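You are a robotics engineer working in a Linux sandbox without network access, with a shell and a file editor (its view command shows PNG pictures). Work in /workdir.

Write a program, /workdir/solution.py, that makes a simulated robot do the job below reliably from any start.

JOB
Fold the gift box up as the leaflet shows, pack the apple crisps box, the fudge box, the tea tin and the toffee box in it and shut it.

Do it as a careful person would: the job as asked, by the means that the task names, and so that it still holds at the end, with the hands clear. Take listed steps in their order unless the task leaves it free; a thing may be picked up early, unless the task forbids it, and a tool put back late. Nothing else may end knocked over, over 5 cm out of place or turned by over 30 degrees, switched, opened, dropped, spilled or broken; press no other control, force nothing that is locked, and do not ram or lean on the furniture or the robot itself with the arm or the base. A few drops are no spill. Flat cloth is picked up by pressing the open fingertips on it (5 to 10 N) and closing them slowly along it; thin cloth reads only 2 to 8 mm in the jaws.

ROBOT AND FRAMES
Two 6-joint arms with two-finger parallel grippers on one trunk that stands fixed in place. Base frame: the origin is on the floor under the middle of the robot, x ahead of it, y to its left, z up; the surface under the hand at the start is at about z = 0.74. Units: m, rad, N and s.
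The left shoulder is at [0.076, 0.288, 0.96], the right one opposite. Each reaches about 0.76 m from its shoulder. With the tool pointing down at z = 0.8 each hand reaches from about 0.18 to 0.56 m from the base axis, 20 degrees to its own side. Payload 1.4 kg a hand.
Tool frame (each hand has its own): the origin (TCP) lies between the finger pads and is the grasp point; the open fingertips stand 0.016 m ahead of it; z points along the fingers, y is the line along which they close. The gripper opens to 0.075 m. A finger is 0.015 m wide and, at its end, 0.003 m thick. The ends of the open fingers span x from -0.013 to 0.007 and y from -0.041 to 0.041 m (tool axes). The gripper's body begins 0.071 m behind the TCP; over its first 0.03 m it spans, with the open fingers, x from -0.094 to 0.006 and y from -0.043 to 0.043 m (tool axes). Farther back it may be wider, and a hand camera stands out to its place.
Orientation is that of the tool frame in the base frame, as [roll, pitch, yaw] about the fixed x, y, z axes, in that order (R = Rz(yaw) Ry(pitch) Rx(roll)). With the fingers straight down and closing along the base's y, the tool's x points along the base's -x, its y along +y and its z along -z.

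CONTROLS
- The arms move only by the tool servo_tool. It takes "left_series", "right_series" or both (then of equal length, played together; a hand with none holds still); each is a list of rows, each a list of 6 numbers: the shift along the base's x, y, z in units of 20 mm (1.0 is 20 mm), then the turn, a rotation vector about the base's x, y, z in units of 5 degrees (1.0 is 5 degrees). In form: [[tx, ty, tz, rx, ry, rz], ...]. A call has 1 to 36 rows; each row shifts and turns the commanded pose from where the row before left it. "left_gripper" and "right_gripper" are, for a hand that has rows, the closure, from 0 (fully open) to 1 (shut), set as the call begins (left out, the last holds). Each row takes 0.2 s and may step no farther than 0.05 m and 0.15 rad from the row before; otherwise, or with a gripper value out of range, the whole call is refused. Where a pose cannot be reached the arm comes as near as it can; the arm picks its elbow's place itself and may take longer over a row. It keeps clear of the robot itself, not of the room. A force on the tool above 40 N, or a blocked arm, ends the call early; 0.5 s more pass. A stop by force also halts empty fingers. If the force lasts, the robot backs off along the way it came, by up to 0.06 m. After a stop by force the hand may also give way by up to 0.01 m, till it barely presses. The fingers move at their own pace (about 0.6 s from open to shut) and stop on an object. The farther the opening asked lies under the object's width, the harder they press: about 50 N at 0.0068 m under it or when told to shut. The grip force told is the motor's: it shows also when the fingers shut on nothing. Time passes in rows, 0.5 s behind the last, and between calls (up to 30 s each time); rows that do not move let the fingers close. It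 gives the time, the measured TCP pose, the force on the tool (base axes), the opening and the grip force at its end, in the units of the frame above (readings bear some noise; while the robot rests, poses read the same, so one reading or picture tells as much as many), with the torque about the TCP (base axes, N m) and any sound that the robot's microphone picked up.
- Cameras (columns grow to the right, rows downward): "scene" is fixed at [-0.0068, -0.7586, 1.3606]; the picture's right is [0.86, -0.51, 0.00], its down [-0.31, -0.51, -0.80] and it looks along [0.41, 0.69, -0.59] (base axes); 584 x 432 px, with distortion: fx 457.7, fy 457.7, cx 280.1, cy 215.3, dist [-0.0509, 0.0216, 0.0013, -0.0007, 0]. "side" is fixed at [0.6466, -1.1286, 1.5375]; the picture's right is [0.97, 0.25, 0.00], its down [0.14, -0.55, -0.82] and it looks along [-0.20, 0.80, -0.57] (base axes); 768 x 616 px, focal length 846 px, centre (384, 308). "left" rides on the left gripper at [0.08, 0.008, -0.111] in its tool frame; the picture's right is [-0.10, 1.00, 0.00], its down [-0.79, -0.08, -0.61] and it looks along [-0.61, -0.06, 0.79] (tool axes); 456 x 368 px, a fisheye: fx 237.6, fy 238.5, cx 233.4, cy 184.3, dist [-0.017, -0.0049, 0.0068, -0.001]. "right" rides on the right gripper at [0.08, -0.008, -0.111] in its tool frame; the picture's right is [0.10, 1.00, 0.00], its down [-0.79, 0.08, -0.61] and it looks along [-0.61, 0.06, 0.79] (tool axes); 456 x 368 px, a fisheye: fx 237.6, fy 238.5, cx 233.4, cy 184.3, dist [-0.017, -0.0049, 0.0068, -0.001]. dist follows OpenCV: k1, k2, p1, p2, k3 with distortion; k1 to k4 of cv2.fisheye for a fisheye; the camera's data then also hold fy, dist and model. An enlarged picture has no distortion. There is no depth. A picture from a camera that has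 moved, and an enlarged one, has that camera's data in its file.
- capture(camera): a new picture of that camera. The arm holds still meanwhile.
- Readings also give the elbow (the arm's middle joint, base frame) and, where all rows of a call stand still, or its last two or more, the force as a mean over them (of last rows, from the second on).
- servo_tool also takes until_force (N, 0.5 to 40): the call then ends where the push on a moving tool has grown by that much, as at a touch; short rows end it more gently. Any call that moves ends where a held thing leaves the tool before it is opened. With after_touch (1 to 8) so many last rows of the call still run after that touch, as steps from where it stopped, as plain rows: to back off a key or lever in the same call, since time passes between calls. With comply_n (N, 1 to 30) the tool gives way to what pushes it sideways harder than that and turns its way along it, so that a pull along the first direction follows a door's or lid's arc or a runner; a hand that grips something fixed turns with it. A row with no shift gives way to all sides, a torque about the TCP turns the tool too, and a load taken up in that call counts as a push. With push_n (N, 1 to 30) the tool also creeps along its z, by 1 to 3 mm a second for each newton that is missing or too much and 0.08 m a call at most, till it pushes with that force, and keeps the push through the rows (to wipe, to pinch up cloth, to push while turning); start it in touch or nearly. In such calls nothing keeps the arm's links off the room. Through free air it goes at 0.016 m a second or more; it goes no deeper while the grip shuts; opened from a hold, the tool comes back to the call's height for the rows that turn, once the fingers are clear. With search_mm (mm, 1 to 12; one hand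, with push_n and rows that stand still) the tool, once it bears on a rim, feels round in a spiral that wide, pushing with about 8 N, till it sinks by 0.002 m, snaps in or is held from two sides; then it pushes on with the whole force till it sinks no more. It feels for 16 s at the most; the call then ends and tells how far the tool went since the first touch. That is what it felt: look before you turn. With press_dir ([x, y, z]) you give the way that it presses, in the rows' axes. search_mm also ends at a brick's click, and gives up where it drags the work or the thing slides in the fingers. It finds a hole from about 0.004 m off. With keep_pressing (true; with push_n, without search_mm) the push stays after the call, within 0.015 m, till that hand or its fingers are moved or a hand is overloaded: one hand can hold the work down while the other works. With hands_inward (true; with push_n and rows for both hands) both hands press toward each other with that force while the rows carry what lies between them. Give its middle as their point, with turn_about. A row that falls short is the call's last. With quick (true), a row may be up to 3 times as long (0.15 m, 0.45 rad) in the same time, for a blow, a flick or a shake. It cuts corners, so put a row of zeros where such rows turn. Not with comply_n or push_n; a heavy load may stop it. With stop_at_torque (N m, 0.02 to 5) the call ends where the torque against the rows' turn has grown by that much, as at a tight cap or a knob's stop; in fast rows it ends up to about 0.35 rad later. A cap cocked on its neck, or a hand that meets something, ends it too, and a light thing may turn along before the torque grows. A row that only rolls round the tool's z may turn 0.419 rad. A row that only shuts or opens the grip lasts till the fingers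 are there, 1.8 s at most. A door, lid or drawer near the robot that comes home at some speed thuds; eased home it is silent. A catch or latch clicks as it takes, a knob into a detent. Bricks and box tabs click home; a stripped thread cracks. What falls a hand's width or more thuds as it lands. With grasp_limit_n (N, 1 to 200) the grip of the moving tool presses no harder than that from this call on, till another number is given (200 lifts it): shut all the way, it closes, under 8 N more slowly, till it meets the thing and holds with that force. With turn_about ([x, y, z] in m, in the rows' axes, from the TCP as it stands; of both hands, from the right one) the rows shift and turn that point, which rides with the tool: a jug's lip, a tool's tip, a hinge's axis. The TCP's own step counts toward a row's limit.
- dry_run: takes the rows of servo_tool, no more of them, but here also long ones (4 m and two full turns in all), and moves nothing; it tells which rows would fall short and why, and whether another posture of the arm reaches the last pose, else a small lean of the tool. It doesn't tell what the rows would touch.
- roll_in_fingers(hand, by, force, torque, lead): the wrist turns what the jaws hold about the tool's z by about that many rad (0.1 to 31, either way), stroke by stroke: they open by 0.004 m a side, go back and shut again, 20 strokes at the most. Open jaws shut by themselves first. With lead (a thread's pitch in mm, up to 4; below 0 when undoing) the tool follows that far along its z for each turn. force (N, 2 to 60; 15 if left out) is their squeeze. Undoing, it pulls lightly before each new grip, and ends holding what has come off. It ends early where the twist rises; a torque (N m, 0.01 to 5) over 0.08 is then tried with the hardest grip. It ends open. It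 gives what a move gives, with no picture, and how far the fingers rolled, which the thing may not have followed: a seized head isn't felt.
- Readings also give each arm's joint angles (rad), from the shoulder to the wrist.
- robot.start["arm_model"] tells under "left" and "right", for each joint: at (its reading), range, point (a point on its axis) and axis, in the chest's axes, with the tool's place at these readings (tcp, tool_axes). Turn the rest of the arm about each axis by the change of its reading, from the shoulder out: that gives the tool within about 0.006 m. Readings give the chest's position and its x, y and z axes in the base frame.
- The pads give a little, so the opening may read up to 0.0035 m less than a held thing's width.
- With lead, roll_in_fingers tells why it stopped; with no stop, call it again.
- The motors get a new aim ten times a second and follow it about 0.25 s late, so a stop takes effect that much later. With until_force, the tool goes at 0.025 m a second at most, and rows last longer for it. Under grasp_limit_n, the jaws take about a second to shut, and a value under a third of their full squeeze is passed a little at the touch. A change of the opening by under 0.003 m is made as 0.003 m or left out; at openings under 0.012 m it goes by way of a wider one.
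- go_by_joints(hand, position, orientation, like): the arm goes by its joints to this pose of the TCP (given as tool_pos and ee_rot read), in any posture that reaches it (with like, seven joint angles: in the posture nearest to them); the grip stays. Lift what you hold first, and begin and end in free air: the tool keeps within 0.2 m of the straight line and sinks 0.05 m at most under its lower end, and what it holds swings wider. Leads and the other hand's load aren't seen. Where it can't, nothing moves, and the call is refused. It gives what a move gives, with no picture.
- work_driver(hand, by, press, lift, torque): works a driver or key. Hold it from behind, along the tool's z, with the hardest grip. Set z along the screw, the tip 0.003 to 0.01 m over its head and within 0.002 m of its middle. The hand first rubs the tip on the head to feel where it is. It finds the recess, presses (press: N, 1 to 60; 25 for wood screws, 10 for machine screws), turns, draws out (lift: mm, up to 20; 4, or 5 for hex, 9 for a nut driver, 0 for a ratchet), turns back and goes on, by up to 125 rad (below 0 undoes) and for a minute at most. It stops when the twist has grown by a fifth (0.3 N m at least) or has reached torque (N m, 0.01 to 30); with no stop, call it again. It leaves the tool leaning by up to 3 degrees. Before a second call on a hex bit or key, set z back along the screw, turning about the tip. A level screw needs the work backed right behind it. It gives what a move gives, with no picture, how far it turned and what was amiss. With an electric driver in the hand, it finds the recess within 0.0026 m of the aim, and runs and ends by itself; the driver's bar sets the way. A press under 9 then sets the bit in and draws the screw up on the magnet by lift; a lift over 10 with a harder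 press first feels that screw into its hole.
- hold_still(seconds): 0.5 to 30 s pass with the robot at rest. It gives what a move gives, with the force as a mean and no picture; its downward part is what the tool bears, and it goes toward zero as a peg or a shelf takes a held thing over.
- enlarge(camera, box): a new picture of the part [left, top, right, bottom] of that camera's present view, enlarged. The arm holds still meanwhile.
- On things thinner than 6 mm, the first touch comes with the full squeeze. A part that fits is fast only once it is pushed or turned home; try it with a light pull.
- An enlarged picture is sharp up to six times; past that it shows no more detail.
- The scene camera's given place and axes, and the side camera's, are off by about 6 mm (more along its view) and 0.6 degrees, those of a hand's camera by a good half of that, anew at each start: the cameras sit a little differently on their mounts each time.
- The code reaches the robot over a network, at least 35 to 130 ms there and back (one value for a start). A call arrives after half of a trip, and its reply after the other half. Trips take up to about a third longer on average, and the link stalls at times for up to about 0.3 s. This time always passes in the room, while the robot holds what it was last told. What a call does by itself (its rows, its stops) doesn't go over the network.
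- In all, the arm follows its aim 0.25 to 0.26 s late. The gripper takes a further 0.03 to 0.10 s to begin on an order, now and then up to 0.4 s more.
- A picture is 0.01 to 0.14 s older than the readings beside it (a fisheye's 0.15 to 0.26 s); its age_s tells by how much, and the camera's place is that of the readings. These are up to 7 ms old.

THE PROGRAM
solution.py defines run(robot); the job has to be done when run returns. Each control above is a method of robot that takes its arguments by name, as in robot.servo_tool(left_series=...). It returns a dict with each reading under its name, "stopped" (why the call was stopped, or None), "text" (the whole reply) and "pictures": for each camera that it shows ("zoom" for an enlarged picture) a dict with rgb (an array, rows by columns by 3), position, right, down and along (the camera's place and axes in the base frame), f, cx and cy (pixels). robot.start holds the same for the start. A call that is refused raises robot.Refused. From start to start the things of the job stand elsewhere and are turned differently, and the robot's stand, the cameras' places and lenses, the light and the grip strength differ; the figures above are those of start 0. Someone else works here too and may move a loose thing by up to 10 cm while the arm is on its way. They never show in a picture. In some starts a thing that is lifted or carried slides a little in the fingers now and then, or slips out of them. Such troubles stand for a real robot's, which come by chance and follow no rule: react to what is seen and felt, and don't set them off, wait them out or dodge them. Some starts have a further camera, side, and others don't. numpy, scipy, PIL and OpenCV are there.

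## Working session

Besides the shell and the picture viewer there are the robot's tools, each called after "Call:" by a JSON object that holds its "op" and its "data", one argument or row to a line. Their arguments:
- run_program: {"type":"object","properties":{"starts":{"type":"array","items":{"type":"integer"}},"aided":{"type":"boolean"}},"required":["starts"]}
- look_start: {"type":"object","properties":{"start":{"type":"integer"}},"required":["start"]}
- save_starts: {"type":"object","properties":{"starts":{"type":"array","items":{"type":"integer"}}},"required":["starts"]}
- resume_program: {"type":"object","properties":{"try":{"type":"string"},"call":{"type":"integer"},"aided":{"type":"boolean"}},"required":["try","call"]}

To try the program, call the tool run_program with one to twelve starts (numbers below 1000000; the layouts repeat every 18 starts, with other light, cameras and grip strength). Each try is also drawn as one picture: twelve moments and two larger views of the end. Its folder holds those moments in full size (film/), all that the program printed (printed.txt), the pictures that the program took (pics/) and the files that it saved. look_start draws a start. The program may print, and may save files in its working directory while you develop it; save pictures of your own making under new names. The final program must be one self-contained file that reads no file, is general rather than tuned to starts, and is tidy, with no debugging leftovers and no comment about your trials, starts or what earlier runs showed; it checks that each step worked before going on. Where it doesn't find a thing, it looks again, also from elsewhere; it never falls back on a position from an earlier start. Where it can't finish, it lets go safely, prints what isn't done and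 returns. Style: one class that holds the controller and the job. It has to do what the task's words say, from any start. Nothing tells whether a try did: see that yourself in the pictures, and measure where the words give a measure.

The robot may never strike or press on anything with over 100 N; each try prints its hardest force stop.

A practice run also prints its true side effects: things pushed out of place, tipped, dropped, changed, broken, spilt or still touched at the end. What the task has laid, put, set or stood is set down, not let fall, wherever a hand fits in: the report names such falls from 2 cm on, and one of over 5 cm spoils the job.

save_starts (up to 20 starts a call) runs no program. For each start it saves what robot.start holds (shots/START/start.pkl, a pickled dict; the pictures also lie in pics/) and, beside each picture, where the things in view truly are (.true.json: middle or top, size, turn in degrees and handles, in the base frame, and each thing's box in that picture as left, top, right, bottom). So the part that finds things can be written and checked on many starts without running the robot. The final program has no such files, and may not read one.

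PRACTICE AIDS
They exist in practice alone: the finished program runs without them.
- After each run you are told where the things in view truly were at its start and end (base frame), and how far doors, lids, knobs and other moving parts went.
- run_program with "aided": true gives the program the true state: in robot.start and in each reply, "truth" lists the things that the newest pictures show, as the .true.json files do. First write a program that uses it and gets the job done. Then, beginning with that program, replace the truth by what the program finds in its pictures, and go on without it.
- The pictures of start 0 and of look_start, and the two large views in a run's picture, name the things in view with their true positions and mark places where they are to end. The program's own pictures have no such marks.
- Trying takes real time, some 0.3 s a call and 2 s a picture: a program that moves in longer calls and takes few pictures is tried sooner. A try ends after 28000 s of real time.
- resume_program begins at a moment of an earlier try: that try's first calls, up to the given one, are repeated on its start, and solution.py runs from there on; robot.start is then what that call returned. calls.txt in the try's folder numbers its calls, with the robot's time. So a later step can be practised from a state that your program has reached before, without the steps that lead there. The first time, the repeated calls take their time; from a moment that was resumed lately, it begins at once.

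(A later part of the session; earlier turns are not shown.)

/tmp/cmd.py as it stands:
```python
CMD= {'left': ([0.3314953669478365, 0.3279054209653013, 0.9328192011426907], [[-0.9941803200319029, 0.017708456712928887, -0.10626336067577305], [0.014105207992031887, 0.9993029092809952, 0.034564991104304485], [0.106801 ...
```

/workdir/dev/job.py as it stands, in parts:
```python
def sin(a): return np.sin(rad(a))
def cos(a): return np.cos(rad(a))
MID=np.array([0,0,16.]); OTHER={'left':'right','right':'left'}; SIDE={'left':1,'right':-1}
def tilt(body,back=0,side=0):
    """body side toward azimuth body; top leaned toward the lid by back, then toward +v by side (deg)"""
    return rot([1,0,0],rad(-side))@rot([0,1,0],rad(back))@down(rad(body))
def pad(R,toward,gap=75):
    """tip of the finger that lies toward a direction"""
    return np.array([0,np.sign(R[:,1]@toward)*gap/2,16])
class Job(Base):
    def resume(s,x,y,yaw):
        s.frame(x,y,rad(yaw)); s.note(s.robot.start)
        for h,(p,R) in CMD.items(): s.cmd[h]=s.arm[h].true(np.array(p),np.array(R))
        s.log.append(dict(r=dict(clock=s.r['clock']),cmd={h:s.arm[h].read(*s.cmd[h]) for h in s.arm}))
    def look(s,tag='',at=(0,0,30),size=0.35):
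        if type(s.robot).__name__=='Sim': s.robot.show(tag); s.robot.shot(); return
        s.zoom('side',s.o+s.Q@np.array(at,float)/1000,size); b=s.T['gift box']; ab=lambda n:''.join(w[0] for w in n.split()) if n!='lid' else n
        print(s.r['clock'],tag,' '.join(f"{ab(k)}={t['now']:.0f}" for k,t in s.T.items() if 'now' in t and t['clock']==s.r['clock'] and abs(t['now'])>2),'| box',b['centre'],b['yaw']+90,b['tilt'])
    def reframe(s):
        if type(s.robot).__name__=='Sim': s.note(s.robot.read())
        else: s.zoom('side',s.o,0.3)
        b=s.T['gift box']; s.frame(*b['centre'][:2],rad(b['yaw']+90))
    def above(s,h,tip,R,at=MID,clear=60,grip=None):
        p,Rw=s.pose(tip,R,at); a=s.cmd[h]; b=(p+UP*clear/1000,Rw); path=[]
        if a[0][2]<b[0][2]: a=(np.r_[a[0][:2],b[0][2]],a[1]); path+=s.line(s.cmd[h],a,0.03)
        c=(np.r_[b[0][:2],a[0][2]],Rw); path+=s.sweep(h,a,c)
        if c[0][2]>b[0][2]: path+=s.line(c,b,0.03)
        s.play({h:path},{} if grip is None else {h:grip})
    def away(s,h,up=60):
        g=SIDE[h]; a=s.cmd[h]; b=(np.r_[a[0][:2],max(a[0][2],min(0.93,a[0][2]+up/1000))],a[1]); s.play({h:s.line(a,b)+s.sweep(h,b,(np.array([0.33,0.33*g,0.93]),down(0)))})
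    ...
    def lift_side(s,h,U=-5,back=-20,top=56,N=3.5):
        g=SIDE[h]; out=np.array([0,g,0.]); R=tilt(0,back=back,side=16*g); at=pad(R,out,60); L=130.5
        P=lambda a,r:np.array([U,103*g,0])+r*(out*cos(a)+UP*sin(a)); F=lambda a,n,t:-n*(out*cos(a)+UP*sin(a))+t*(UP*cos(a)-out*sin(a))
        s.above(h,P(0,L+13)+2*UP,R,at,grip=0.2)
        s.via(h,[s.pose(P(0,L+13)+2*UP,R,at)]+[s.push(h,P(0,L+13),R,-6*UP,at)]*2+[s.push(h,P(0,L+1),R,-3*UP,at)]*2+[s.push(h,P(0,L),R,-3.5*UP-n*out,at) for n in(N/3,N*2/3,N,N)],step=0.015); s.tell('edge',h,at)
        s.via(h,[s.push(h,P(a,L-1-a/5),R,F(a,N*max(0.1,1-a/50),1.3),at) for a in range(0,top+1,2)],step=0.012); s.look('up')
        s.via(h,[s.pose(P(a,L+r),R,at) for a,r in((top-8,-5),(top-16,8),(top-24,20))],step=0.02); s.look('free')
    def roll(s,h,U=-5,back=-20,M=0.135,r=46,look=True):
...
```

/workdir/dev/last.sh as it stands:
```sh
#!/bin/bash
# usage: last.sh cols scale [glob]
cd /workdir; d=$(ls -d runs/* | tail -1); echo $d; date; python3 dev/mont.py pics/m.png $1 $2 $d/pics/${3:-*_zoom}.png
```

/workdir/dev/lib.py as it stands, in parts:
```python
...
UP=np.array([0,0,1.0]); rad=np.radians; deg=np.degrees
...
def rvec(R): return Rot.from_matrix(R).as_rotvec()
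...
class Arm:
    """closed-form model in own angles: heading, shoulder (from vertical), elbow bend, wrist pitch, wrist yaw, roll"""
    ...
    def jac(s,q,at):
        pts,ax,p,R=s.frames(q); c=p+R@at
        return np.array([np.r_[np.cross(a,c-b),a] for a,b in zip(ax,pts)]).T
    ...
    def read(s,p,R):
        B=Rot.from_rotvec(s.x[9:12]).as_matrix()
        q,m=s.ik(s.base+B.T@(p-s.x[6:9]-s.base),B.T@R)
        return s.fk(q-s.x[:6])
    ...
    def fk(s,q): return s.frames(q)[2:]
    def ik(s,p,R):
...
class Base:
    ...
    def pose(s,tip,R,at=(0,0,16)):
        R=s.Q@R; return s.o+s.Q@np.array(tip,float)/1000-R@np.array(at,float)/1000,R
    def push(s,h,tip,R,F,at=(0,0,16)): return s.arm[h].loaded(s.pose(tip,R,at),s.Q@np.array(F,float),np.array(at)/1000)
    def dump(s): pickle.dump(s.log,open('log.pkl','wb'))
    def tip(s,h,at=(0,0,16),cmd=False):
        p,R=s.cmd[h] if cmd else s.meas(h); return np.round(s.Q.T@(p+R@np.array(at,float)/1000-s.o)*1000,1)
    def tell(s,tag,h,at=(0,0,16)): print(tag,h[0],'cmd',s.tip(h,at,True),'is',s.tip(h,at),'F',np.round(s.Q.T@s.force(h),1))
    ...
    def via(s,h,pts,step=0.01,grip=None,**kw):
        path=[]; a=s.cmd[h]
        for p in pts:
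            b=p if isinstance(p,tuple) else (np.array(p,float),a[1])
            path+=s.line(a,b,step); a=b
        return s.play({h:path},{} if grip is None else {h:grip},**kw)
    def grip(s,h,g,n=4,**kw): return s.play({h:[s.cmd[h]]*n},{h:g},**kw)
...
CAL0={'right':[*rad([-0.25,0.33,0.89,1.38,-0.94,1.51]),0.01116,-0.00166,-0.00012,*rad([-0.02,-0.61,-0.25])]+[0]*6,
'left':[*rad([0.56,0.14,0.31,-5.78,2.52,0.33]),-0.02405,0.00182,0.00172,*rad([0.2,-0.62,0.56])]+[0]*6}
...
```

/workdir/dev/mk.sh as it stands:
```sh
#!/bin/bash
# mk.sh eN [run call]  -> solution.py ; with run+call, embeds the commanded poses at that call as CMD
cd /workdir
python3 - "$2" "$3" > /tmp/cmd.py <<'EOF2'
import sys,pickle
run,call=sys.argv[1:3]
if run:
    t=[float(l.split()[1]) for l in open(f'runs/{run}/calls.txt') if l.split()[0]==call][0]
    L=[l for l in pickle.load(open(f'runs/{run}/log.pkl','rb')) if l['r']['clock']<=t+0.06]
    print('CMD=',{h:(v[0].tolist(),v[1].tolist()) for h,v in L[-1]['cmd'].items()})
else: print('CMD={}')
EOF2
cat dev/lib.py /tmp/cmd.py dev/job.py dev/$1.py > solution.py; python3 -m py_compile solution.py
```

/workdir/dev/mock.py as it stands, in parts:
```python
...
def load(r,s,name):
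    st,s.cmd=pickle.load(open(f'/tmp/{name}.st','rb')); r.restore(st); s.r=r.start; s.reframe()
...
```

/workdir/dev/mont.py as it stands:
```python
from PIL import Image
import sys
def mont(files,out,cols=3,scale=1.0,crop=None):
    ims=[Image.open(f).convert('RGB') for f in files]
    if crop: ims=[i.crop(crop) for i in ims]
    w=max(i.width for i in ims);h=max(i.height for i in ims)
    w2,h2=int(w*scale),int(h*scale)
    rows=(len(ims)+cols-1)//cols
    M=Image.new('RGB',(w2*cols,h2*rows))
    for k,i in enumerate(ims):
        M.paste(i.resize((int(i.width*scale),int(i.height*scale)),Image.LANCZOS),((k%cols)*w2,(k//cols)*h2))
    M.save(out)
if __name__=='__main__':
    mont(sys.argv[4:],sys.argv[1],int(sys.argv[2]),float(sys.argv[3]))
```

View /workdir/pics/m.png

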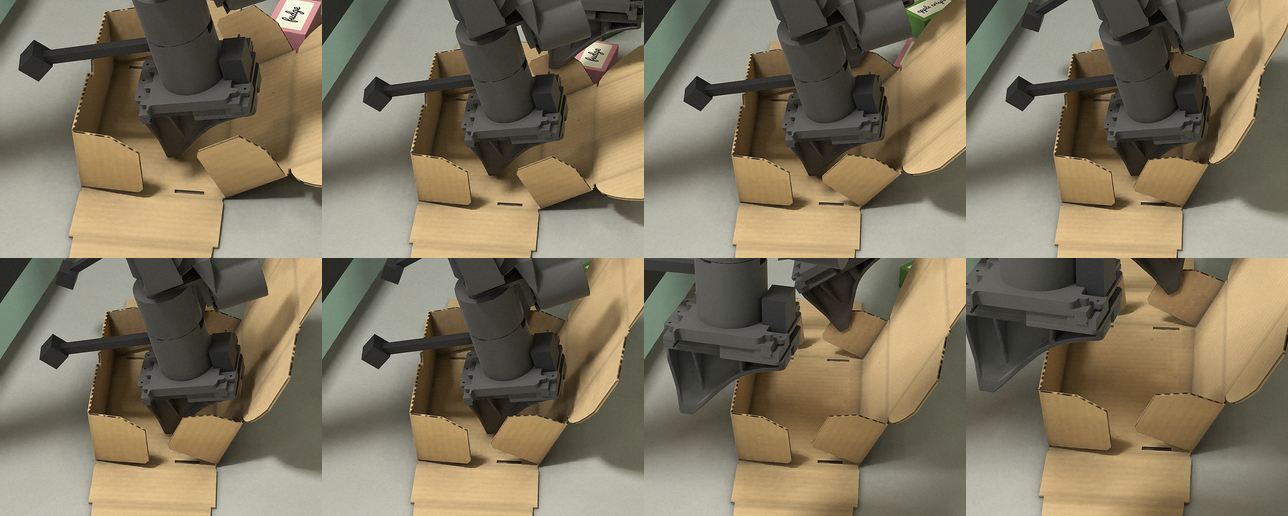

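```bash
cd /workdir
cat >> dev/job.py <<'EOF'
    def ear_pose(s,h,a,lean,d=0,r=34,e=35):
        return np.array([61.5+r*cos(a)-e*sin(a),(100+d)*SIDE[h],1.5+r*sin(a)+e*cos(a)]),tilt(0,back=lean)
    def take_ear(s,h,a,lean,ear=82):
        d=35*cos(ear); P,R=s.ear_pose(h,a,lean,d); s.above(h,P-R[:,2]*25,R,grip=0.45,clear=30)
        s.via(h,[s.pose(P,R)]*2+[s.pose(*s.ear_pose(h,a,lean,d/3))],step=0.015); s.grip(h,1,n=4,grasp_limit_n=200); s.held[h]=(a,lean)
    def swing(s,h,a1,press=4,M=0.25):
        a0,l0=s.held[h]; A=s.arm[h]; path=[]
        for a,f in [(a,4) for a in np.linspace(a0,a1,int(abs(a1-a0)/4)+2)]+[(a1,f) for f in np.linspace(4,press,3)]:
            P,R=s.ear_pose(h,a,l0-(a-a0)); q=A.ik(*s.pose(P,R))[0]; J=A.jac(q,MID/1000); t=(M-f*(61.5-P[0])/1000)*(a1>a0)*(f<=4)
            path.append(A.fk(q+(J[:3].T@(-f*UP)-J[3:].T@s.Q[:,1]*t)/A.K))
        s.via(h,path,step=0.015); s.held[h]=(a1,l0-(a1-a0))
    def leave_ear(s,h):
        P,R=s.ear_pose(h,*s.held[h]); s.via(h,[s.pose(P,R)]*2,step=0.02); s.grip(h,0.6,n=1); s.via(h,[s.pose(P-R[:,2]*45+10*UP,R),s.pose(P-R[:,2]*55+50*UP,R)],step=0.02)
EOF
cat > dev/e26.py <<'EOF'
def run(robot,cal=CAL0):
    s=Job(robot,cal); s.resume(.378,-.045,10); s.held={'left':(63,-36)}
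    s.take_ear('right',63,-11); s.look('taken'); s.leave_ear('left'); s.away('left'); s.look('left'); s.swing('right',95,14); s.tell('held','right'); s.look('held'); s.reframe(); s.dump()
    s.lift_side('left'); s.reframe(); s.dump()
    if s.T['left outer wall']['now']>12: s.roll('left')
    s.dump()
EOF
bash dev/mk.sh e26 032_start0 184
```

```text
(no output)
```

Call:
{"op": "resume_program", "data": {
  "try": "032_start0",
  "call": 184,
  "aided": true
}}

```text
start 0: the program ran to its end; ended at 351 s after 20 calls; force stops 0; side effects: gift box right back ear is still touched; picture: runs/033_start0/film.png
truly, at the start (base frame, m): gift box middle [0.342, -0.112, 0.741], turned -74.0 degrees; apple crisps box middle [0.467, 0.264, 0.755], turned 56.0 degrees; gift box inside top [0.346, -0.111, 0.743], turned -74.0 degrees; fudge box middle [0.469, 0.147, 0.753], turned 85.0 degrees; tea tin middle [0.338, -0.477, 0.756], turned -158.0 degrees; toffee box middle [0.572, -0.274, 0.752], turned 176.0 degrees; gift box left wall top middle [0.296, 0.052, 0.741], turned to 0.0 degrees (shut 90.0, open 0.0); gift box left inner wall middle [0.287, 0.085, 0.741], turned to 0.0 degrees (shut 90.0, open 0.0); gift box left outer wall middle [0.306, 0.018, 0.741], turned to 0.0 degrees (shut 90.0, open 0.0); gift box left back ear middle [0.396, 0.036, 0.741], turned to 0.0 degrees (shut 90.0, open 0.0); gift box left front ear middle [0.219, -0.014, 0.741], turned to -0.0 degrees (shut 90.0, open 0.0); gift box right front ear middle [0.287, -0.259, 0.741], turned to -0.0 degrees (shut 90.0, open 0.0); gift box right outer wall middle [0.378, -0.242, 0.741], turned to 0.0 degrees (shut 90.0, open 0.0); gift box left lid wing middle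 [0.489, 0.049, 0.741], turned to 0.0 degrees (shut 90.0, open 0.0); gift box right wall top middle [0.387, -0.275, 0.741], turned to 0.0 degrees (shut 90.0, open 0.0); gift box back wall middle [0.431, -0.087, 0.741], turned to -0.0 degrees (shut 90.0, open 0.0)
truly, at the end (base frame, m): gift box middle [0.386, -0.042, 0.742], turned -76.0 degrees; apple crisps box middle [0.467, 0.264, 0.755], turned 56.0 degrees; gift box inside top [0.39, -0.041, 0.743], turned -76.0 degrees; fudge box middle [0.469, 0.147, 0.753], turned 85.0 degrees; tea tin middle [0.338, -0.477, 0.756], turned -158.0 degrees; toffee box middle [0.572, -0.274, 0.752], turned 176.0 degrees; gift box right back ear middle [0.445, -0.127, 0.774], turned to 96.6 degrees (shut 90.0, open 0.0); gift box right lid wing middle [0.486, -0.136, 0.865], turned to 0.0 degrees (shut 90.0, open 0.0); gift box right front ear middle [0.374, -0.153, 0.774], turned to 78.7 degrees (shut 90.0, open 0.0); gift box right outer wall middle [0.418, -0.173, 0.742], turned to 0.0 degrees (shut 90.0, open 0.0); gift box left inner wall middle [0.337, 0.156, 0.742], turned to -0.0 degrees (shut 90.0, open 0.0); gift box right wall top middle [0.426, -0.207, 0.742], turned to 0.9 degrees (shut 90.0, open 0.0); gift box back wall middle [0.448, -0.027, 0.773], turned to 84.4 degrees (shut 90.0, open 0.0); gift box left wall top middle [0.345, 0.123, 0.742], turned to 0.0 degrees (shut 90.0, open 0.0); gift box lid middle [0.459, -0.024, 0.864], turned to -1.5 degrees (shut 90.0, open 0.0); gift box left front ear middle [0.322, 0.055, 0.774], turned to 70.1 degrees (shut 90.0, open 0.0)
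truly, parts that move: gift box left wall top turns from 90 (shut) to 0 (open) degrees: 0 at the start, 0 to 0 on the way, 0 at the end; gift box left inner wall turns from 90 (shut) to 0 (open) degrees: 0 at the start, 0 to 0 on the way, -0 at the end; gift box left outer wall turns from 90 (shut) to 0 (open) degrees: 0 at the start, 0 to 0 on the way, -0 at the end; gift box left back ear turns from 90 (shut) to 0 (open) degrees: 0 at the start, 0 to 89.7 on the way, 87.2 at the end; gift box left front ear turns from 90 (shut) to 0 (open) degrees: -0 at the start, -0 to 70.2 on the way, 70.1 at the end; gift box right front ear turns from 90 (shut) to 0 (open) degrees: -0 at the start, -0 to 78.8 on the way, 78.7 at the end; gift box right outer wall turns from 90 (shut) to 0 (open) degrees: 0 at the start, 0 to 0.1 on the way, 0 at the end; gift box left lid wing turns from 90 (shut) to 0 (open) degrees: 0 at the start, 0 to 0 on the way, 0 at the end
324.9 taken lbe=90 lfe=70 bw=63 rbe=94 rfe=79 | box [0.378, -0.045, 0.742] 10.0 0
332.2 left bw=63 fw=84 lid=-6 rbe=94 rfe=79 | box [0.378, -0.044, 0.742] 10.0 0
tamed right 332.2 10
held r cmd [ -54.3 -120.1  -19.9] is [ 57.  -93.2  47.3] F [-1.4 -0.2 21. ]
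336.4 held bw=84 fw=84 rbe=97 rfe=79 | box [0.386, -0.042, 0.742] 14.0 0
tamed left 338.9 10
edge l cmd [ -6.4 218.6   2. ] is [ -7.2 252.1   1.2] F [0.6 6.5 7.6]
349.2 up lbe=87 lfe=70 bw=84 rbe=97 rfe=79 | box [0.386, -0.042, 0.742] 14.0 0
351.1 free lfe=70 bw=84 rbe=97 rfe=79 | box [0.386, -0.042, 0.742] 14.0 0
```

```bash
cd /workdir && bash dev/last.sh 4 0.42; tail -2 runs/033_start0/calls.txt | cut -c1-100
```

```text
runs/033_start0
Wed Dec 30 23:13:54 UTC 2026
203 351.1 s enlarge
204 351.2 s enlarge
```

View /workdir/pics/m.png

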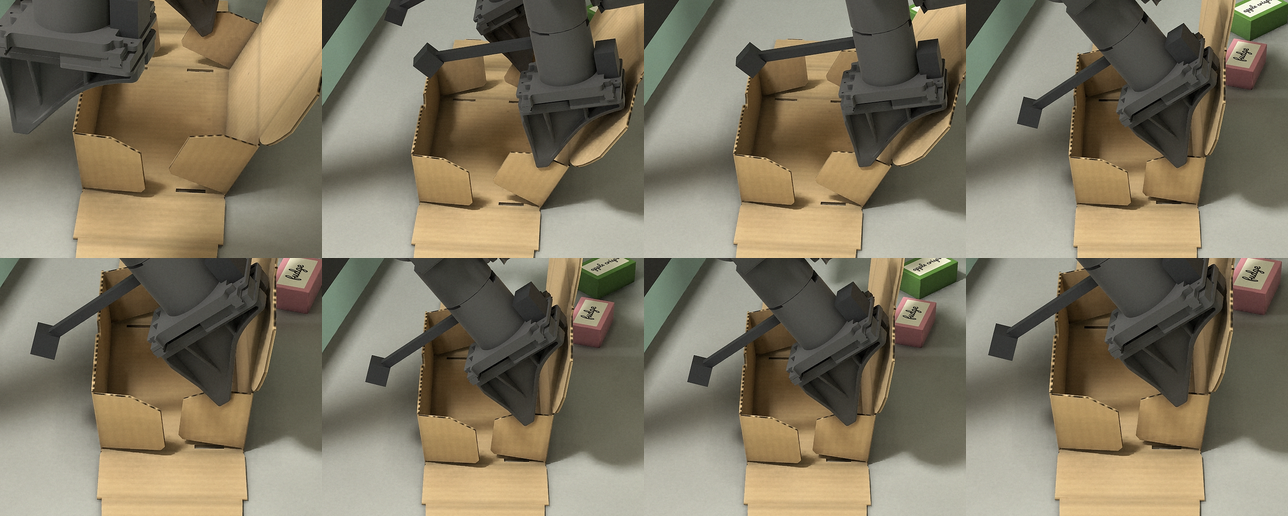

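```bash
cd /workdir && cat > /tmp/t.py <<'EOF'
exec(open('/workdir/dev/mock.py').read())
for run in('013_start0','029_start0','031_start0','033_start0'):
  L=pickle.load(open(f'/workdir/runs/{run}/log.pkl','rb'))
  for h in('left','right'):
    A=Arm(h); E=[]
    for l in L:
        r=l['r']
        if h+'_tool_pos' not in r: continue
        q=A.ik(np.array(r[h+'_tool_pos']),Rot.from_euler('xyz',r[h+'_ee_rot']).as_matrix())[0]
        qc=q-A.jac(q,np.zeros(3)).T@np.r_[r[h+'_wrist_force'],r[h+'_torque']]/A.K; p,R=A.fk(qc); c=l['cmd'][h]
        E.append(np.r_[(p-c[0])*1000,deg(rvec(R@c[1].T))])
    E=np.array(E); print(run,h,'median',np.round(np.median(E,0),1),'mad',np.round(np.median(abs(E-np.median(E,0)),0),1),'max',np.round(abs(E).max(0),1))
print([k for k in r if 'left' in k])
EOF
python3 /tmp/t.py
```

```text
013_start0 left median [ 3.1 -4.5  0.3 -0.9 -0.5 -0. ] mad [3.9 4.1 2.  0.8 0.8 0.2] max [28.9 18.9  7.3  4.3  6.7 34.3]
013_start0 right median [-1.2 -0.3  1.1 -0.2  0.4  0. ] mad [7.3 2.8 1.4 0.6 1.8 0.2] max [45.6 11.8 15.2  3.  10.6  0.8]
029_start0 left median [ 12.4 -11.9  -0.4  -2.4  -2.7   0.7] mad [1.3 2.5 0.9 0.2 0.3 0.1] max [21.1 15.6  2.1  3.7  4.6  0.9]
029_start0 right median [ 8.9  8.3  1.2  1.9 -1.7 -0.3] mad [2.6 3.  1.8 0.8 0.7 0.7] max [20.8 12.7 49.3 12.7  7.6  3.7]
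031_start0 left median [ 2.8  3.6  1.3  0.4  0.2 -1. ] mad [6.7 5.7 1.6 1.2 1.7 0.3] max [65.  29.5 11.4  8.1 15.6  1.8]
031_start0 right median [17.8  7.9  3.6 -3.7 -1.7 -1.1] mad [6.5 3.  2.7 0.7 1.8 0.4] max [37.4 32.5 17.8  6.4  5.3  2.2]
033_start0 left median [ 5.4  2.5  2.   0.1 -0.4 -0.8] mad [4.3 3.4 1.3 0.8 0.9 0.3] max [27.4 12.3  9.4  2.9  6.3  1.3]
033_start0 right median [22.2  8.7  4.7 -3.3 -3.  -1.4] mad [7.  2.9 1.7 0.5 1.5 0.1] max [34.1 23.5 13.   4.2  6.2  1.8]
['left_tool_pos', 'left_ee_rot', 'left_wrist_force', 'left_torque', 'left_opening', 'left_grip_force', 'left_joint angles', 'left_elbow', "left joints allow a turn about the tool's z of"]
```

```bash
cd /workdir
cat >> dev/job.py <<'EOF'
    def sync(s,h):
        if type(s.robot).__name__=='Sim': return
        p,R=s.arm[h].read(*s.cmd[h]); s.tell('sync0',h); s.r=s.robot.go_by_joints(hand=h,position=p.tolist(),orientation=Rot.from_matrix(R).as_euler('xyz').tolist()); s.tell('sync1',h)
EOF
cat > dev/e26.py <<'EOF'
def run(robot,cal=CAL0):
    s=Job(robot,cal); s.resume(.378,-.045,10); s.held={'left':(63,-36)}; s.sync('right')
    s.take_ear('right',63,-12); s.tell('taken','right'); s.leave_ear('left'); s.away('left'); s.sync('left'); s.look('left'); s.swing('right',95,13); s.tell('held','right'); s.look('held'); s.reframe(); s.dump()
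    s.lift_side('left'); s.reframe(); s.dump()
    if s.T['left outer wall']['now']>12: s.roll('left')
    s.dump()
EOF
bash dev/mk.sh e26 032_start0 184
```

```text
(no output)
```

Call:
{"op": "resume_program", "data": {
  "try": "032_start0",
  "call": 184,
  "aided": true
}}

```text
start 0: the program ran to its end; ended at 372 s after 40 calls; force stops 0; side effects: gift box right back ear is still touched; gift box left side is still touched; gift box left inner is still touched; picture: runs/034_start0/film.png
truly, at the start (base frame, m): gift box middle [0.342, -0.112, 0.741], turned -74.0 degrees; apple crisps box middle [0.467, 0.264, 0.755], turned 56.0 degrees; gift box inside top [0.346, -0.111, 0.743], turned -74.0 degrees; fudge box middle [0.469, 0.147, 0.753], turned 85.0 degrees; tea tin middle [0.338, -0.477, 0.756], turned -158.0 degrees; toffee box middle [0.572, -0.274, 0.752], turned 176.0 degrees; gift box left wall top middle [0.296, 0.052, 0.741], turned to 0.0 degrees (shut 90.0, open 0.0); gift box left inner wall middle [0.287, 0.085, 0.741], turned to 0.0 degrees (shut 90.0, open 0.0); gift box left outer wall middle [0.306, 0.018, 0.741], turned to 0.0 degrees (shut 90.0, open 0.0); gift box left back ear middle [0.396, 0.036, 0.741], turned to 0.0 degrees (shut 90.0, open 0.0); gift box left front ear middle [0.219, -0.014, 0.741], turned to -0.0 degrees (shut 90.0, open 0.0); gift box right front ear middle [0.287, -0.259, 0.741], turned to -0.0 degrees (shut 90.0, open 0.0); gift box right outer wall middle [0.378, -0.242, 0.741], turned to 0.0 degrees (shut 90.0, open 0.0); gift box left lid wing middle [0.489, 0.049, 0.741], turned to 0.0 degrees (shut 90.0, open 0.0); gift box right wall top middle [0.387, -0.275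, 0.741], turned to 0.0 degrees (shut 90.0, open 0.0); gift box back wall middle [0.431, -0.087, 0.741], turned to -0.0 degrees (shut 90.0, open 0.0)
truly, at the end (base frame, m): gift box middle [0.387, -0.062, 0.742], turned -80.0 degrees; apple crisps box middle [0.467, 0.264, 0.755], turned 56.0 degrees; gift box inside top [0.391, -0.062, 0.743], turned -80.0 degrees; fudge box middle [0.469, 0.147, 0.753], turned 85.0 degrees; tea tin middle [0.338, -0.477, 0.756], turned -158.0 degrees; toffee box middle [0.572, -0.274, 0.752], turned 176.0 degrees; gift box left inner wall middle [0.37, 0.032, 0.778], turned to 124.2 degrees (shut 90.0, open 0.0); gift box left outer wall middle [0.369, 0.039, 0.773], turned to 90.5 degrees (shut 90.0, open 0.0); gift box left wall top middle [0.369, 0.036, 0.807], turned to 52.9 degrees (shut 90.0, open 0.0); gift box right back ear middle [0.44, -0.153, 0.774], turned to 93.1 degrees (shut 90.0, open 0.0); gift box left front ear middle [0.33, 0.029, 0.776], turned to 90.0 degrees (shut 90.0, open 0.0); gift box left back ear middle [0.405, 0.042, 0.773], turned to 90.0 degrees (shut 90.0, open 0.0); gift box right front ear middle [0.367, -0.173, 0.776], turned to 78.7 degrees (shut 90.0, open 0.0); gift box right outer wall middle [0.411, -0.195, 0.742], turned to 0.7 degrees (shut 90.0, open 0.0); gift box right wall top middle [0.418, -0.229, 0.743], turned to 0.9 degrees (shut 90.0, open 0.0); gift box right lid wing middle [0.477, -0.163, 0.865], turned to 0.0 degrees (shut 90.0, open 0.0)
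truly, parts that move: gift box left wall top turns from 90 (shut) to 0 (open) degrees: 0 at the start, 0 to 62.1 on the way, 52.9 at the end; gift box left inner wall turns from 90 (shut) to 0 (open) degrees: 0 at the start, 0 to 124.2 on the way, 124.2 at the end; gift box left outer wall turns from 90 (shut) to 0 (open) degrees: 0 at the start, 0 to 90.9 on the way, 90.5 at the end; gift box left back ear turns from 90 (shut) to 0 (open) degrees: 0 at the start, 0 to 100.6 on the way, 90 at the end; gift box left front ear turns from 90 (shut) to 0 (open) degrees: -0 at the start, -0 to 99.9 on the way, 90 at the end; gift box right front ear turns from 90 (shut) to 0 (open) degrees: -0 at the start, -0 to 78.7 on the way, 78.7 at the end; gift box right outer wall turns from 90 (shut) to 0 (open) degrees: 0 at the start, 0 to 0.8 on the way, 0.7 at the end; gift box left lid wing turns from 90 (shut) to 0 (open) degrees: 0 at the start, 0 to 0 on the way, 0 at the end
sync0 r cmd [ -96.8 -272.3  174. ] is [ -80.3 -268.4  178.5] F [-0.5  0.3 -0.5]
sync1 r cmd [ -96.8 -272.3  174. ] is [ -96.2 -272.2  173.5] F [ 4.9 -0.8  0.6]
taken r cmd [  45.8 -101.6   47.7] is [  44.  -101.9   48.5] F [-2.2 -0.3  0.6]
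sync0 l cmd [ 17.8 377.6 174. ] is [ 18.6 381.3 175.7] F [-2.1 -0.4 -0.3]
sync1 l cmd [ 17.8 377.6 174. ] is [ 18.7 377.8 174.8] F [ 2.3 -0.6  0.1]
333.7 left bw=64 fw=84 rbe=90 rfe=79 | box [0.379, -0.046, 0.741] 9.0 0
tamed right 333.7 9
held r cmd [ -49.1 -118.9  -18. ] is [  24.8 -102.7   35.2] F [-4.9  0.7 20.6]
337.7 held bw=85 fw=84 rbe=89 rfe=79 | box [0.379, -0.045, 0.742] 9.0 0
edge l cmd [ -7.9 219.5   0.4] is [-11.8 240.7   1.5] F [-1.4  6.2 10. ]
350.5 up low=46 lfe=75 lwt=11 liw=11 rbe=90 rfe=79 | box [0.382, -0.046, 0.742] 9.0 0
352.4 free low=17 bw=85 rbe=90 rfe=79 | box [0.382, -0.046, 0.742] 9.0 1
74 l cmd [ -3.3 130.  112.1] is [ -5.9 134.  107.8] F [ 0.3  1.6 -0.8]
358.4 roll low=69 lfe=83 lwt=7 liw=6 rbe=90 rfe=79 | box [0.383, -0.047, 0.743] 10.0 1
f90 l cmd [-14.   65.8  51.1] is [-6.  61.2 68.2] F [-1.1  4.3  8.4]
362.5 roll lbe=100 low=91 lfe=100 lwt=62 liw=29 rbe=90 rfe=79 | box [0.383, -0.047, 0.741] 10.0 0
363.6 f105 lbe=100 low=91 lfe=98 lwt=56 liw=46 rbe=90 rfe=79 | box [0.383, -0.047, 0.742] 10.0 0
365.2 f120 lbe=91 low=90 lfe=95 lwt=50 liw=69 rbe=90 rfe=79 | box [0.382, -0.048, 0.742] 10.0 0
366.2 f135 lbe=90 low=90 lfe=93 lwt=43 liw=91 rbe=91 rfe=79 | box [0.382, -0.048, 0.741] 10.0 0
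TEXT 368.3 ['stopped in row 2 (left hand): the held thing left the tool; the commanded pose is now the measured one']
STOP 368.3 stopped in row 2 (left hand): the held thing left the tool; the commanded pose is now the measured one
368.3 f150 lbe=89 low=89 lfe=89 lwt=37 liw=106 rbe=91 rfe=79 | box [0.385, -0.047, 0.743] 12.0 1
369.6 f165 lbe=90 low=90 lfe=89 lwt=40 liw=113 rbe=93 rfe=79 | box [0.387, -0.062, 0.742] 10.0 0
370.7 f178 lbe=90 low=90 lfe=90 lwt=46 liw=120 rbe=93 rfe=79 | box [0.387, -0.062, 0.742] 10.0 0
372.2 shut lbe=90 low=90 lfe=90 lwt=53 liw=124 rbe=93 rfe=79 | box [0.387, -0.062, 0.742] 10.0 0
```

```bash
cd /workdir && bash dev/last.sh 4 0.42; tail -2 runs/034_start0/calls.txt | cut -c1-100
```

```text
runs/034_start0
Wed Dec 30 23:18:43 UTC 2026
223 372.2 s servo_tool
224 372.2 s enlarge
```

View /workdir/pics/m.png

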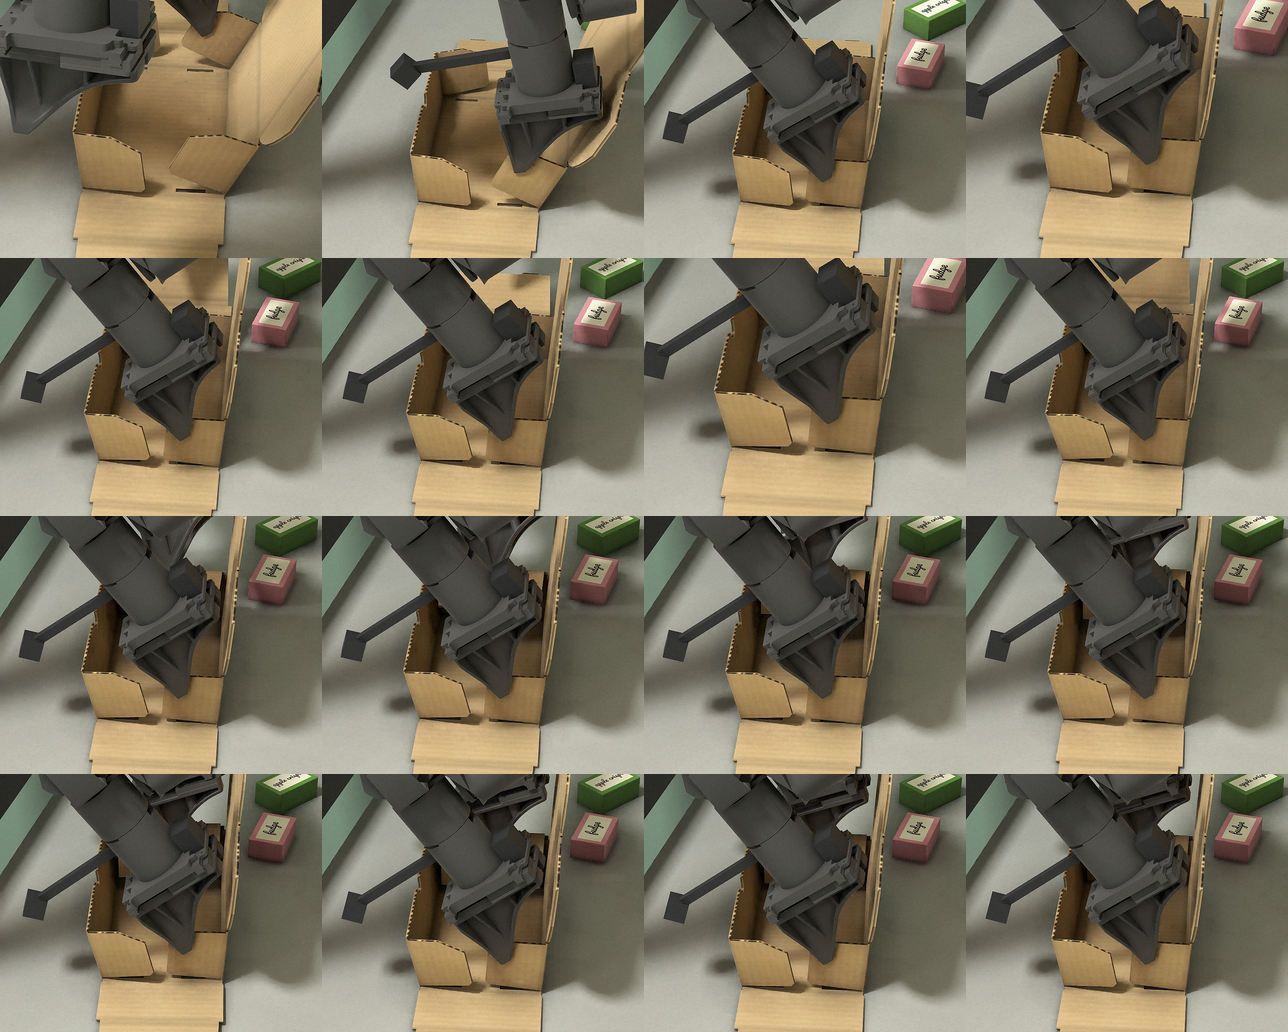

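```bash
cd /workdir
cat > dev/e27.py <<'EOF'
def run(robot,cal=CAL0):
    s=Job(robot,cal); s.resume(.387,-.062,10); s.held={'right':(88,-40)}; s.tell('B','left'); print(s.r['left_opening'],s.r['left_grip_force'])
    def st(tag):
        s.look(tag,(-20,90,40),0.22); print('    ',s.r['left_opening'],s.r['left_grip_force'],s.tip('left'),s.tip('right'))
    P=s.tip('left'); R=tilt(0,back=-20); s.via('left',[s.push('left',P,R,[0,0,-5])]*2); s.leave_ear('right'); st('A off')
    R2=tilt(90,0,-15); t=pad(R2,[-1,0,0],40); s.above('right',[-85,-65,45],R2,t,grip=1-40/75,clear=45); s.via('right',[s.pose([-85,-65,45],R2,t)])
    s.grip('left',1,grasp_limit_n=6); st('loose')
    for f in(2,4):
        s.via('right',[s.push('right',[-62,-65,45],R2,[f,0,0],t)]*3); st('push%d'%f)
    s.via('left',[s.push('left',P,R,[0,0,-12])]*3); st('down12')
    s.grip('left',1,grasp_limit_n=18); s.via('left',[s.push('left',P,R,[0,0,-22])]*3); st('down22'); s.grip('left',1,grasp_limit_n=200); st('tight'); s.dump()
    s.via('left',[s.push('left',P,R,[0,0,-3])]*2); s.grip('left',0.6); st('open'); s.dump()
EOF
bash dev/mk.sh e27 034_start0 224
```

```text
(no output)
```

Call:
{"op": "resume_program", "data": {
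  "try": "034_start0",
  "call": 224,
  "aided": true
}}

```text
start 0: the program ran to its end; ended at 398 s after 24 calls; force stops 0; side effects: gift box left side is still touched; gift box left inner is still touched; picture: runs/035_start0/film.png
truly, at the start (base frame, m): gift box middle [0.342, -0.112, 0.741], turned -74.0 degrees; apple crisps box middle [0.467, 0.264, 0.755], turned 56.0 degrees; gift box inside top [0.346, -0.111, 0.743], turned -74.0 degrees; fudge box middle [0.469, 0.147, 0.753], turned 85.0 degrees; tea tin middle [0.338, -0.477, 0.756], turned -158.0 degrees; toffee box middle [0.572, -0.274, 0.752], turned 176.0 degrees; gift box left wall top middle [0.296, 0.052, 0.741], turned to 0.0 degrees (shut 90.0, open 0.0); gift box left inner wall middle [0.287, 0.085, 0.741], turned to 0.0 degrees (shut 90.0, open 0.0); gift box left outer wall middle [0.306, 0.018, 0.741], turned to 0.0 degrees (shut 90.0, open 0.0); gift box left back ear middle [0.396, 0.036, 0.741], turned to 0.0 degrees (shut 90.0, open 0.0); gift box left front ear middle [0.219, -0.014, 0.741], turned to -0.0 degrees (shut 90.0, open 0.0); gift box right front ear middle [0.287, -0.259, 0.741], turned to -0.0 degrees (shut 90.0, open 0.0); gift box right outer wall middle [0.378, -0.242, 0.741], turned to 0.0 degrees (shut 90.0, open 0.0); gift box left lid wing middle [0.489, 0.049, 0.741], turned to 0.0 degrees (shut 90.0, open 0.0); gift box right wall top middle [0.387, -0.275, 0.741], turned to 0.0 degrees (shut 90.0, open 0.0); gift box back wall middle [0.431, -0.087, 0.741], turned to -0.0 degrees (shut 90.0, open 0.0)
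truly, at the end (base frame, m): gift box middle [0.388, -0.053, 0.741], turned -79.0 degrees; apple crisps box middle [0.467, 0.264, 0.755], turned 56.0 degrees; gift box inside top [0.392, -0.052, 0.743], turned -79.0 degrees; fudge box middle [0.469, 0.147, 0.753], turned 85.0 degrees; tea tin middle [0.338, -0.477, 0.756], turned -158.0 degrees; toffee box middle [0.572, -0.274, 0.752], turned 176.0 degrees; gift box left inner wall middle [0.371, 0.032, 0.781], turned to 107.9 degrees (shut 90.0, open 0.0); gift box left outer wall middle [0.368, 0.049, 0.773], turned to 89.2 degrees (shut 90.0, open 0.0); gift box left front ear middle [0.331, 0.038, 0.775], turned to 89.4 degrees (shut 90.0, open 0.0); gift box left wall top middle [0.368, 0.047, 0.807], turned to 47.9 degrees (shut 90.0, open 0.0); gift box left back ear middle [0.407, 0.053, 0.776], turned to 89.4 degrees (shut 90.0, open 0.0); gift box right lid wing middle [0.491, -0.151, 0.864], turned to 0.0 degrees (shut 90.0, open 0.0); gift box lid middle [0.469, -0.037, 0.863], turned to -0.7 degrees (shut 90.0, open 0.0); gift box right back ear middle [0.446, -0.145, 0.776], turned to 85.8 degrees (shut 90.0, open 0.0); gift box front wall middle [0.323, -0.065, 0.772], turned to 82.5 degrees (shut 90.0, open 0.0); gift box back wall middle [0.453, -0.04, 0.773], turned to 80.5 degrees (shut 90.0, open 0.0)
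truly, parts that move: gift box left wall top turns from 90 (shut) to 0 (open) degrees: 0 at the start, 0 to 62.1 on the way, 47.9 at the end; gift box left inner wall turns from 90 (shut) to 0 (open) degrees: 0 at the start, 0 to 124.2 on the way, 107.9 at the end; gift box left outer wall turns from 90 (shut) to 0 (open) degrees: 0 at the start, 0 to 90.9 on the way, 89.2 at the end; gift box left back ear turns from 90 (shut) to 0 (open) degrees: 0 at the start, 0 to 100.6 on the way, 89.4 at the end; gift box left front ear turns from 90 (shut) to 0 (open) degrees: -0 at the start, -0 to 99.9 on the way, 89.4 at the end; gift box right front ear turns from 90 (shut) to 0 (open) degrees: -0 at the start, -0 to 78.7 on the way, 78.7 at the end; gift box right outer wall turns from 90 (shut) to 0 (open) degrees: 0 at the start, 0 to 0.8 on the way, 0.5 at the end; gift box left lid wing turns from 90 (shut) to 0 (open) degrees: 0 at the start, 0 to 0 on the way, 0 at the end
B l cmd [ 1.9 78.1 30.4] is [-5.2 97.8 29.5] F [-0.9  0.4  4.8]
0.0096 46.1
378.4 A off liw=121 low=90 lwt=59 lfe=90 lbe=90 fw=82 | box [0.397, -0.061, 0.742] 12.0 0
     0.0084 41.1 [ 1.2 99.9 29.1] [ 68.7 -85.3 180.6]
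385.2 loose liw=120 low=90 lwt=60 rbe=86 lfe=90 lbe=90 rfe=79 fw=82 | box [0.395, -0.062, 0.741] 11.0 0
     0.0088 8.5 [ 0.6 99.6 28.8] [  9.4 -44.6 102.6]
TEXT 386.9 ['right hand out of reach, approached as far as the arm can: row 5 (row 5: the arm would meet the other arm; short by 0.003 m and 0.0 rad)']
386.9 push2 liw=119 low=90 lwt=60 rbe=86 lfe=90 lbe=90 fw=82 bw=86 | box [0.395, -0.062, 0.742] 11.0 0
     0.0088 7.9 [ 0.4 99.6 28.8] [ 44.2 -42.  104.7]
TEXT 387.9 ['right hand out of reach, approached as far as the arm can: row 2 (row 2: the arm would meet the other arm; short by 0.008 m and 0.035 rad)']
387.9 push4 liw=119 low=90 lwt=60 rbe=86 lfe=90 lbe=90 rfe=79 bw=86 | box [0.395, -0.062, 0.741] 11.0 0
     0.0088 8.1 [ 0.4 99.6 28.8] [ 40.4 -45.8  96.3]
389.6 down12 liw=119 low=90 lwt=61 rbe=86 lfe=90 lbe=90 rfe=79 bw=86 | box [0.395, -0.062, 0.741] 11.0 0
     0.0088 8.5 [  0.1 100.3  28.4] [ 40.3 -45.8  96.1]
392.9 down22 liw=119 low=90 lwt=61 rbe=86 lfe=90 lbe=90 rfe=79 bw=86 | box [0.395, -0.062, 0.742] 11.0 0
     0.0088 18.8 [ -0.8 103.   27.5] [ 40.3 -45.8  96.2]
394.4 tight liw=119 low=90 lwt=61 rbe=86 lfe=90 lbe=90 rfe=79 bw=86 | box [0.395, -0.062, 0.741] 11.0 0
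     0.008 50.2 [ -0.7 102.8  27.7] [ 40.2 -45.8  96.2]
TEXT 396.4 ['left hand out of reach, approached as far as the arm can: row 7 (row 7: the arm would meet the other arm; short by 0.009 m and 0.035 rad)']
398.0 open liw=108 low=89 lwt=48 rbe=86 lfe=89 lbe=89 fw=82 bw=80 | box [0.388, -0.053, 0.741] 11.0 0
     0.0304 0.4 [ -8. 100.  23.] [ 40.2 -45.7  96.2]
```

```bash
cd /workdir && bash dev/last.sh 4 0.42
```

```text
runs/035_start0
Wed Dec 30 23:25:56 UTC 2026
```

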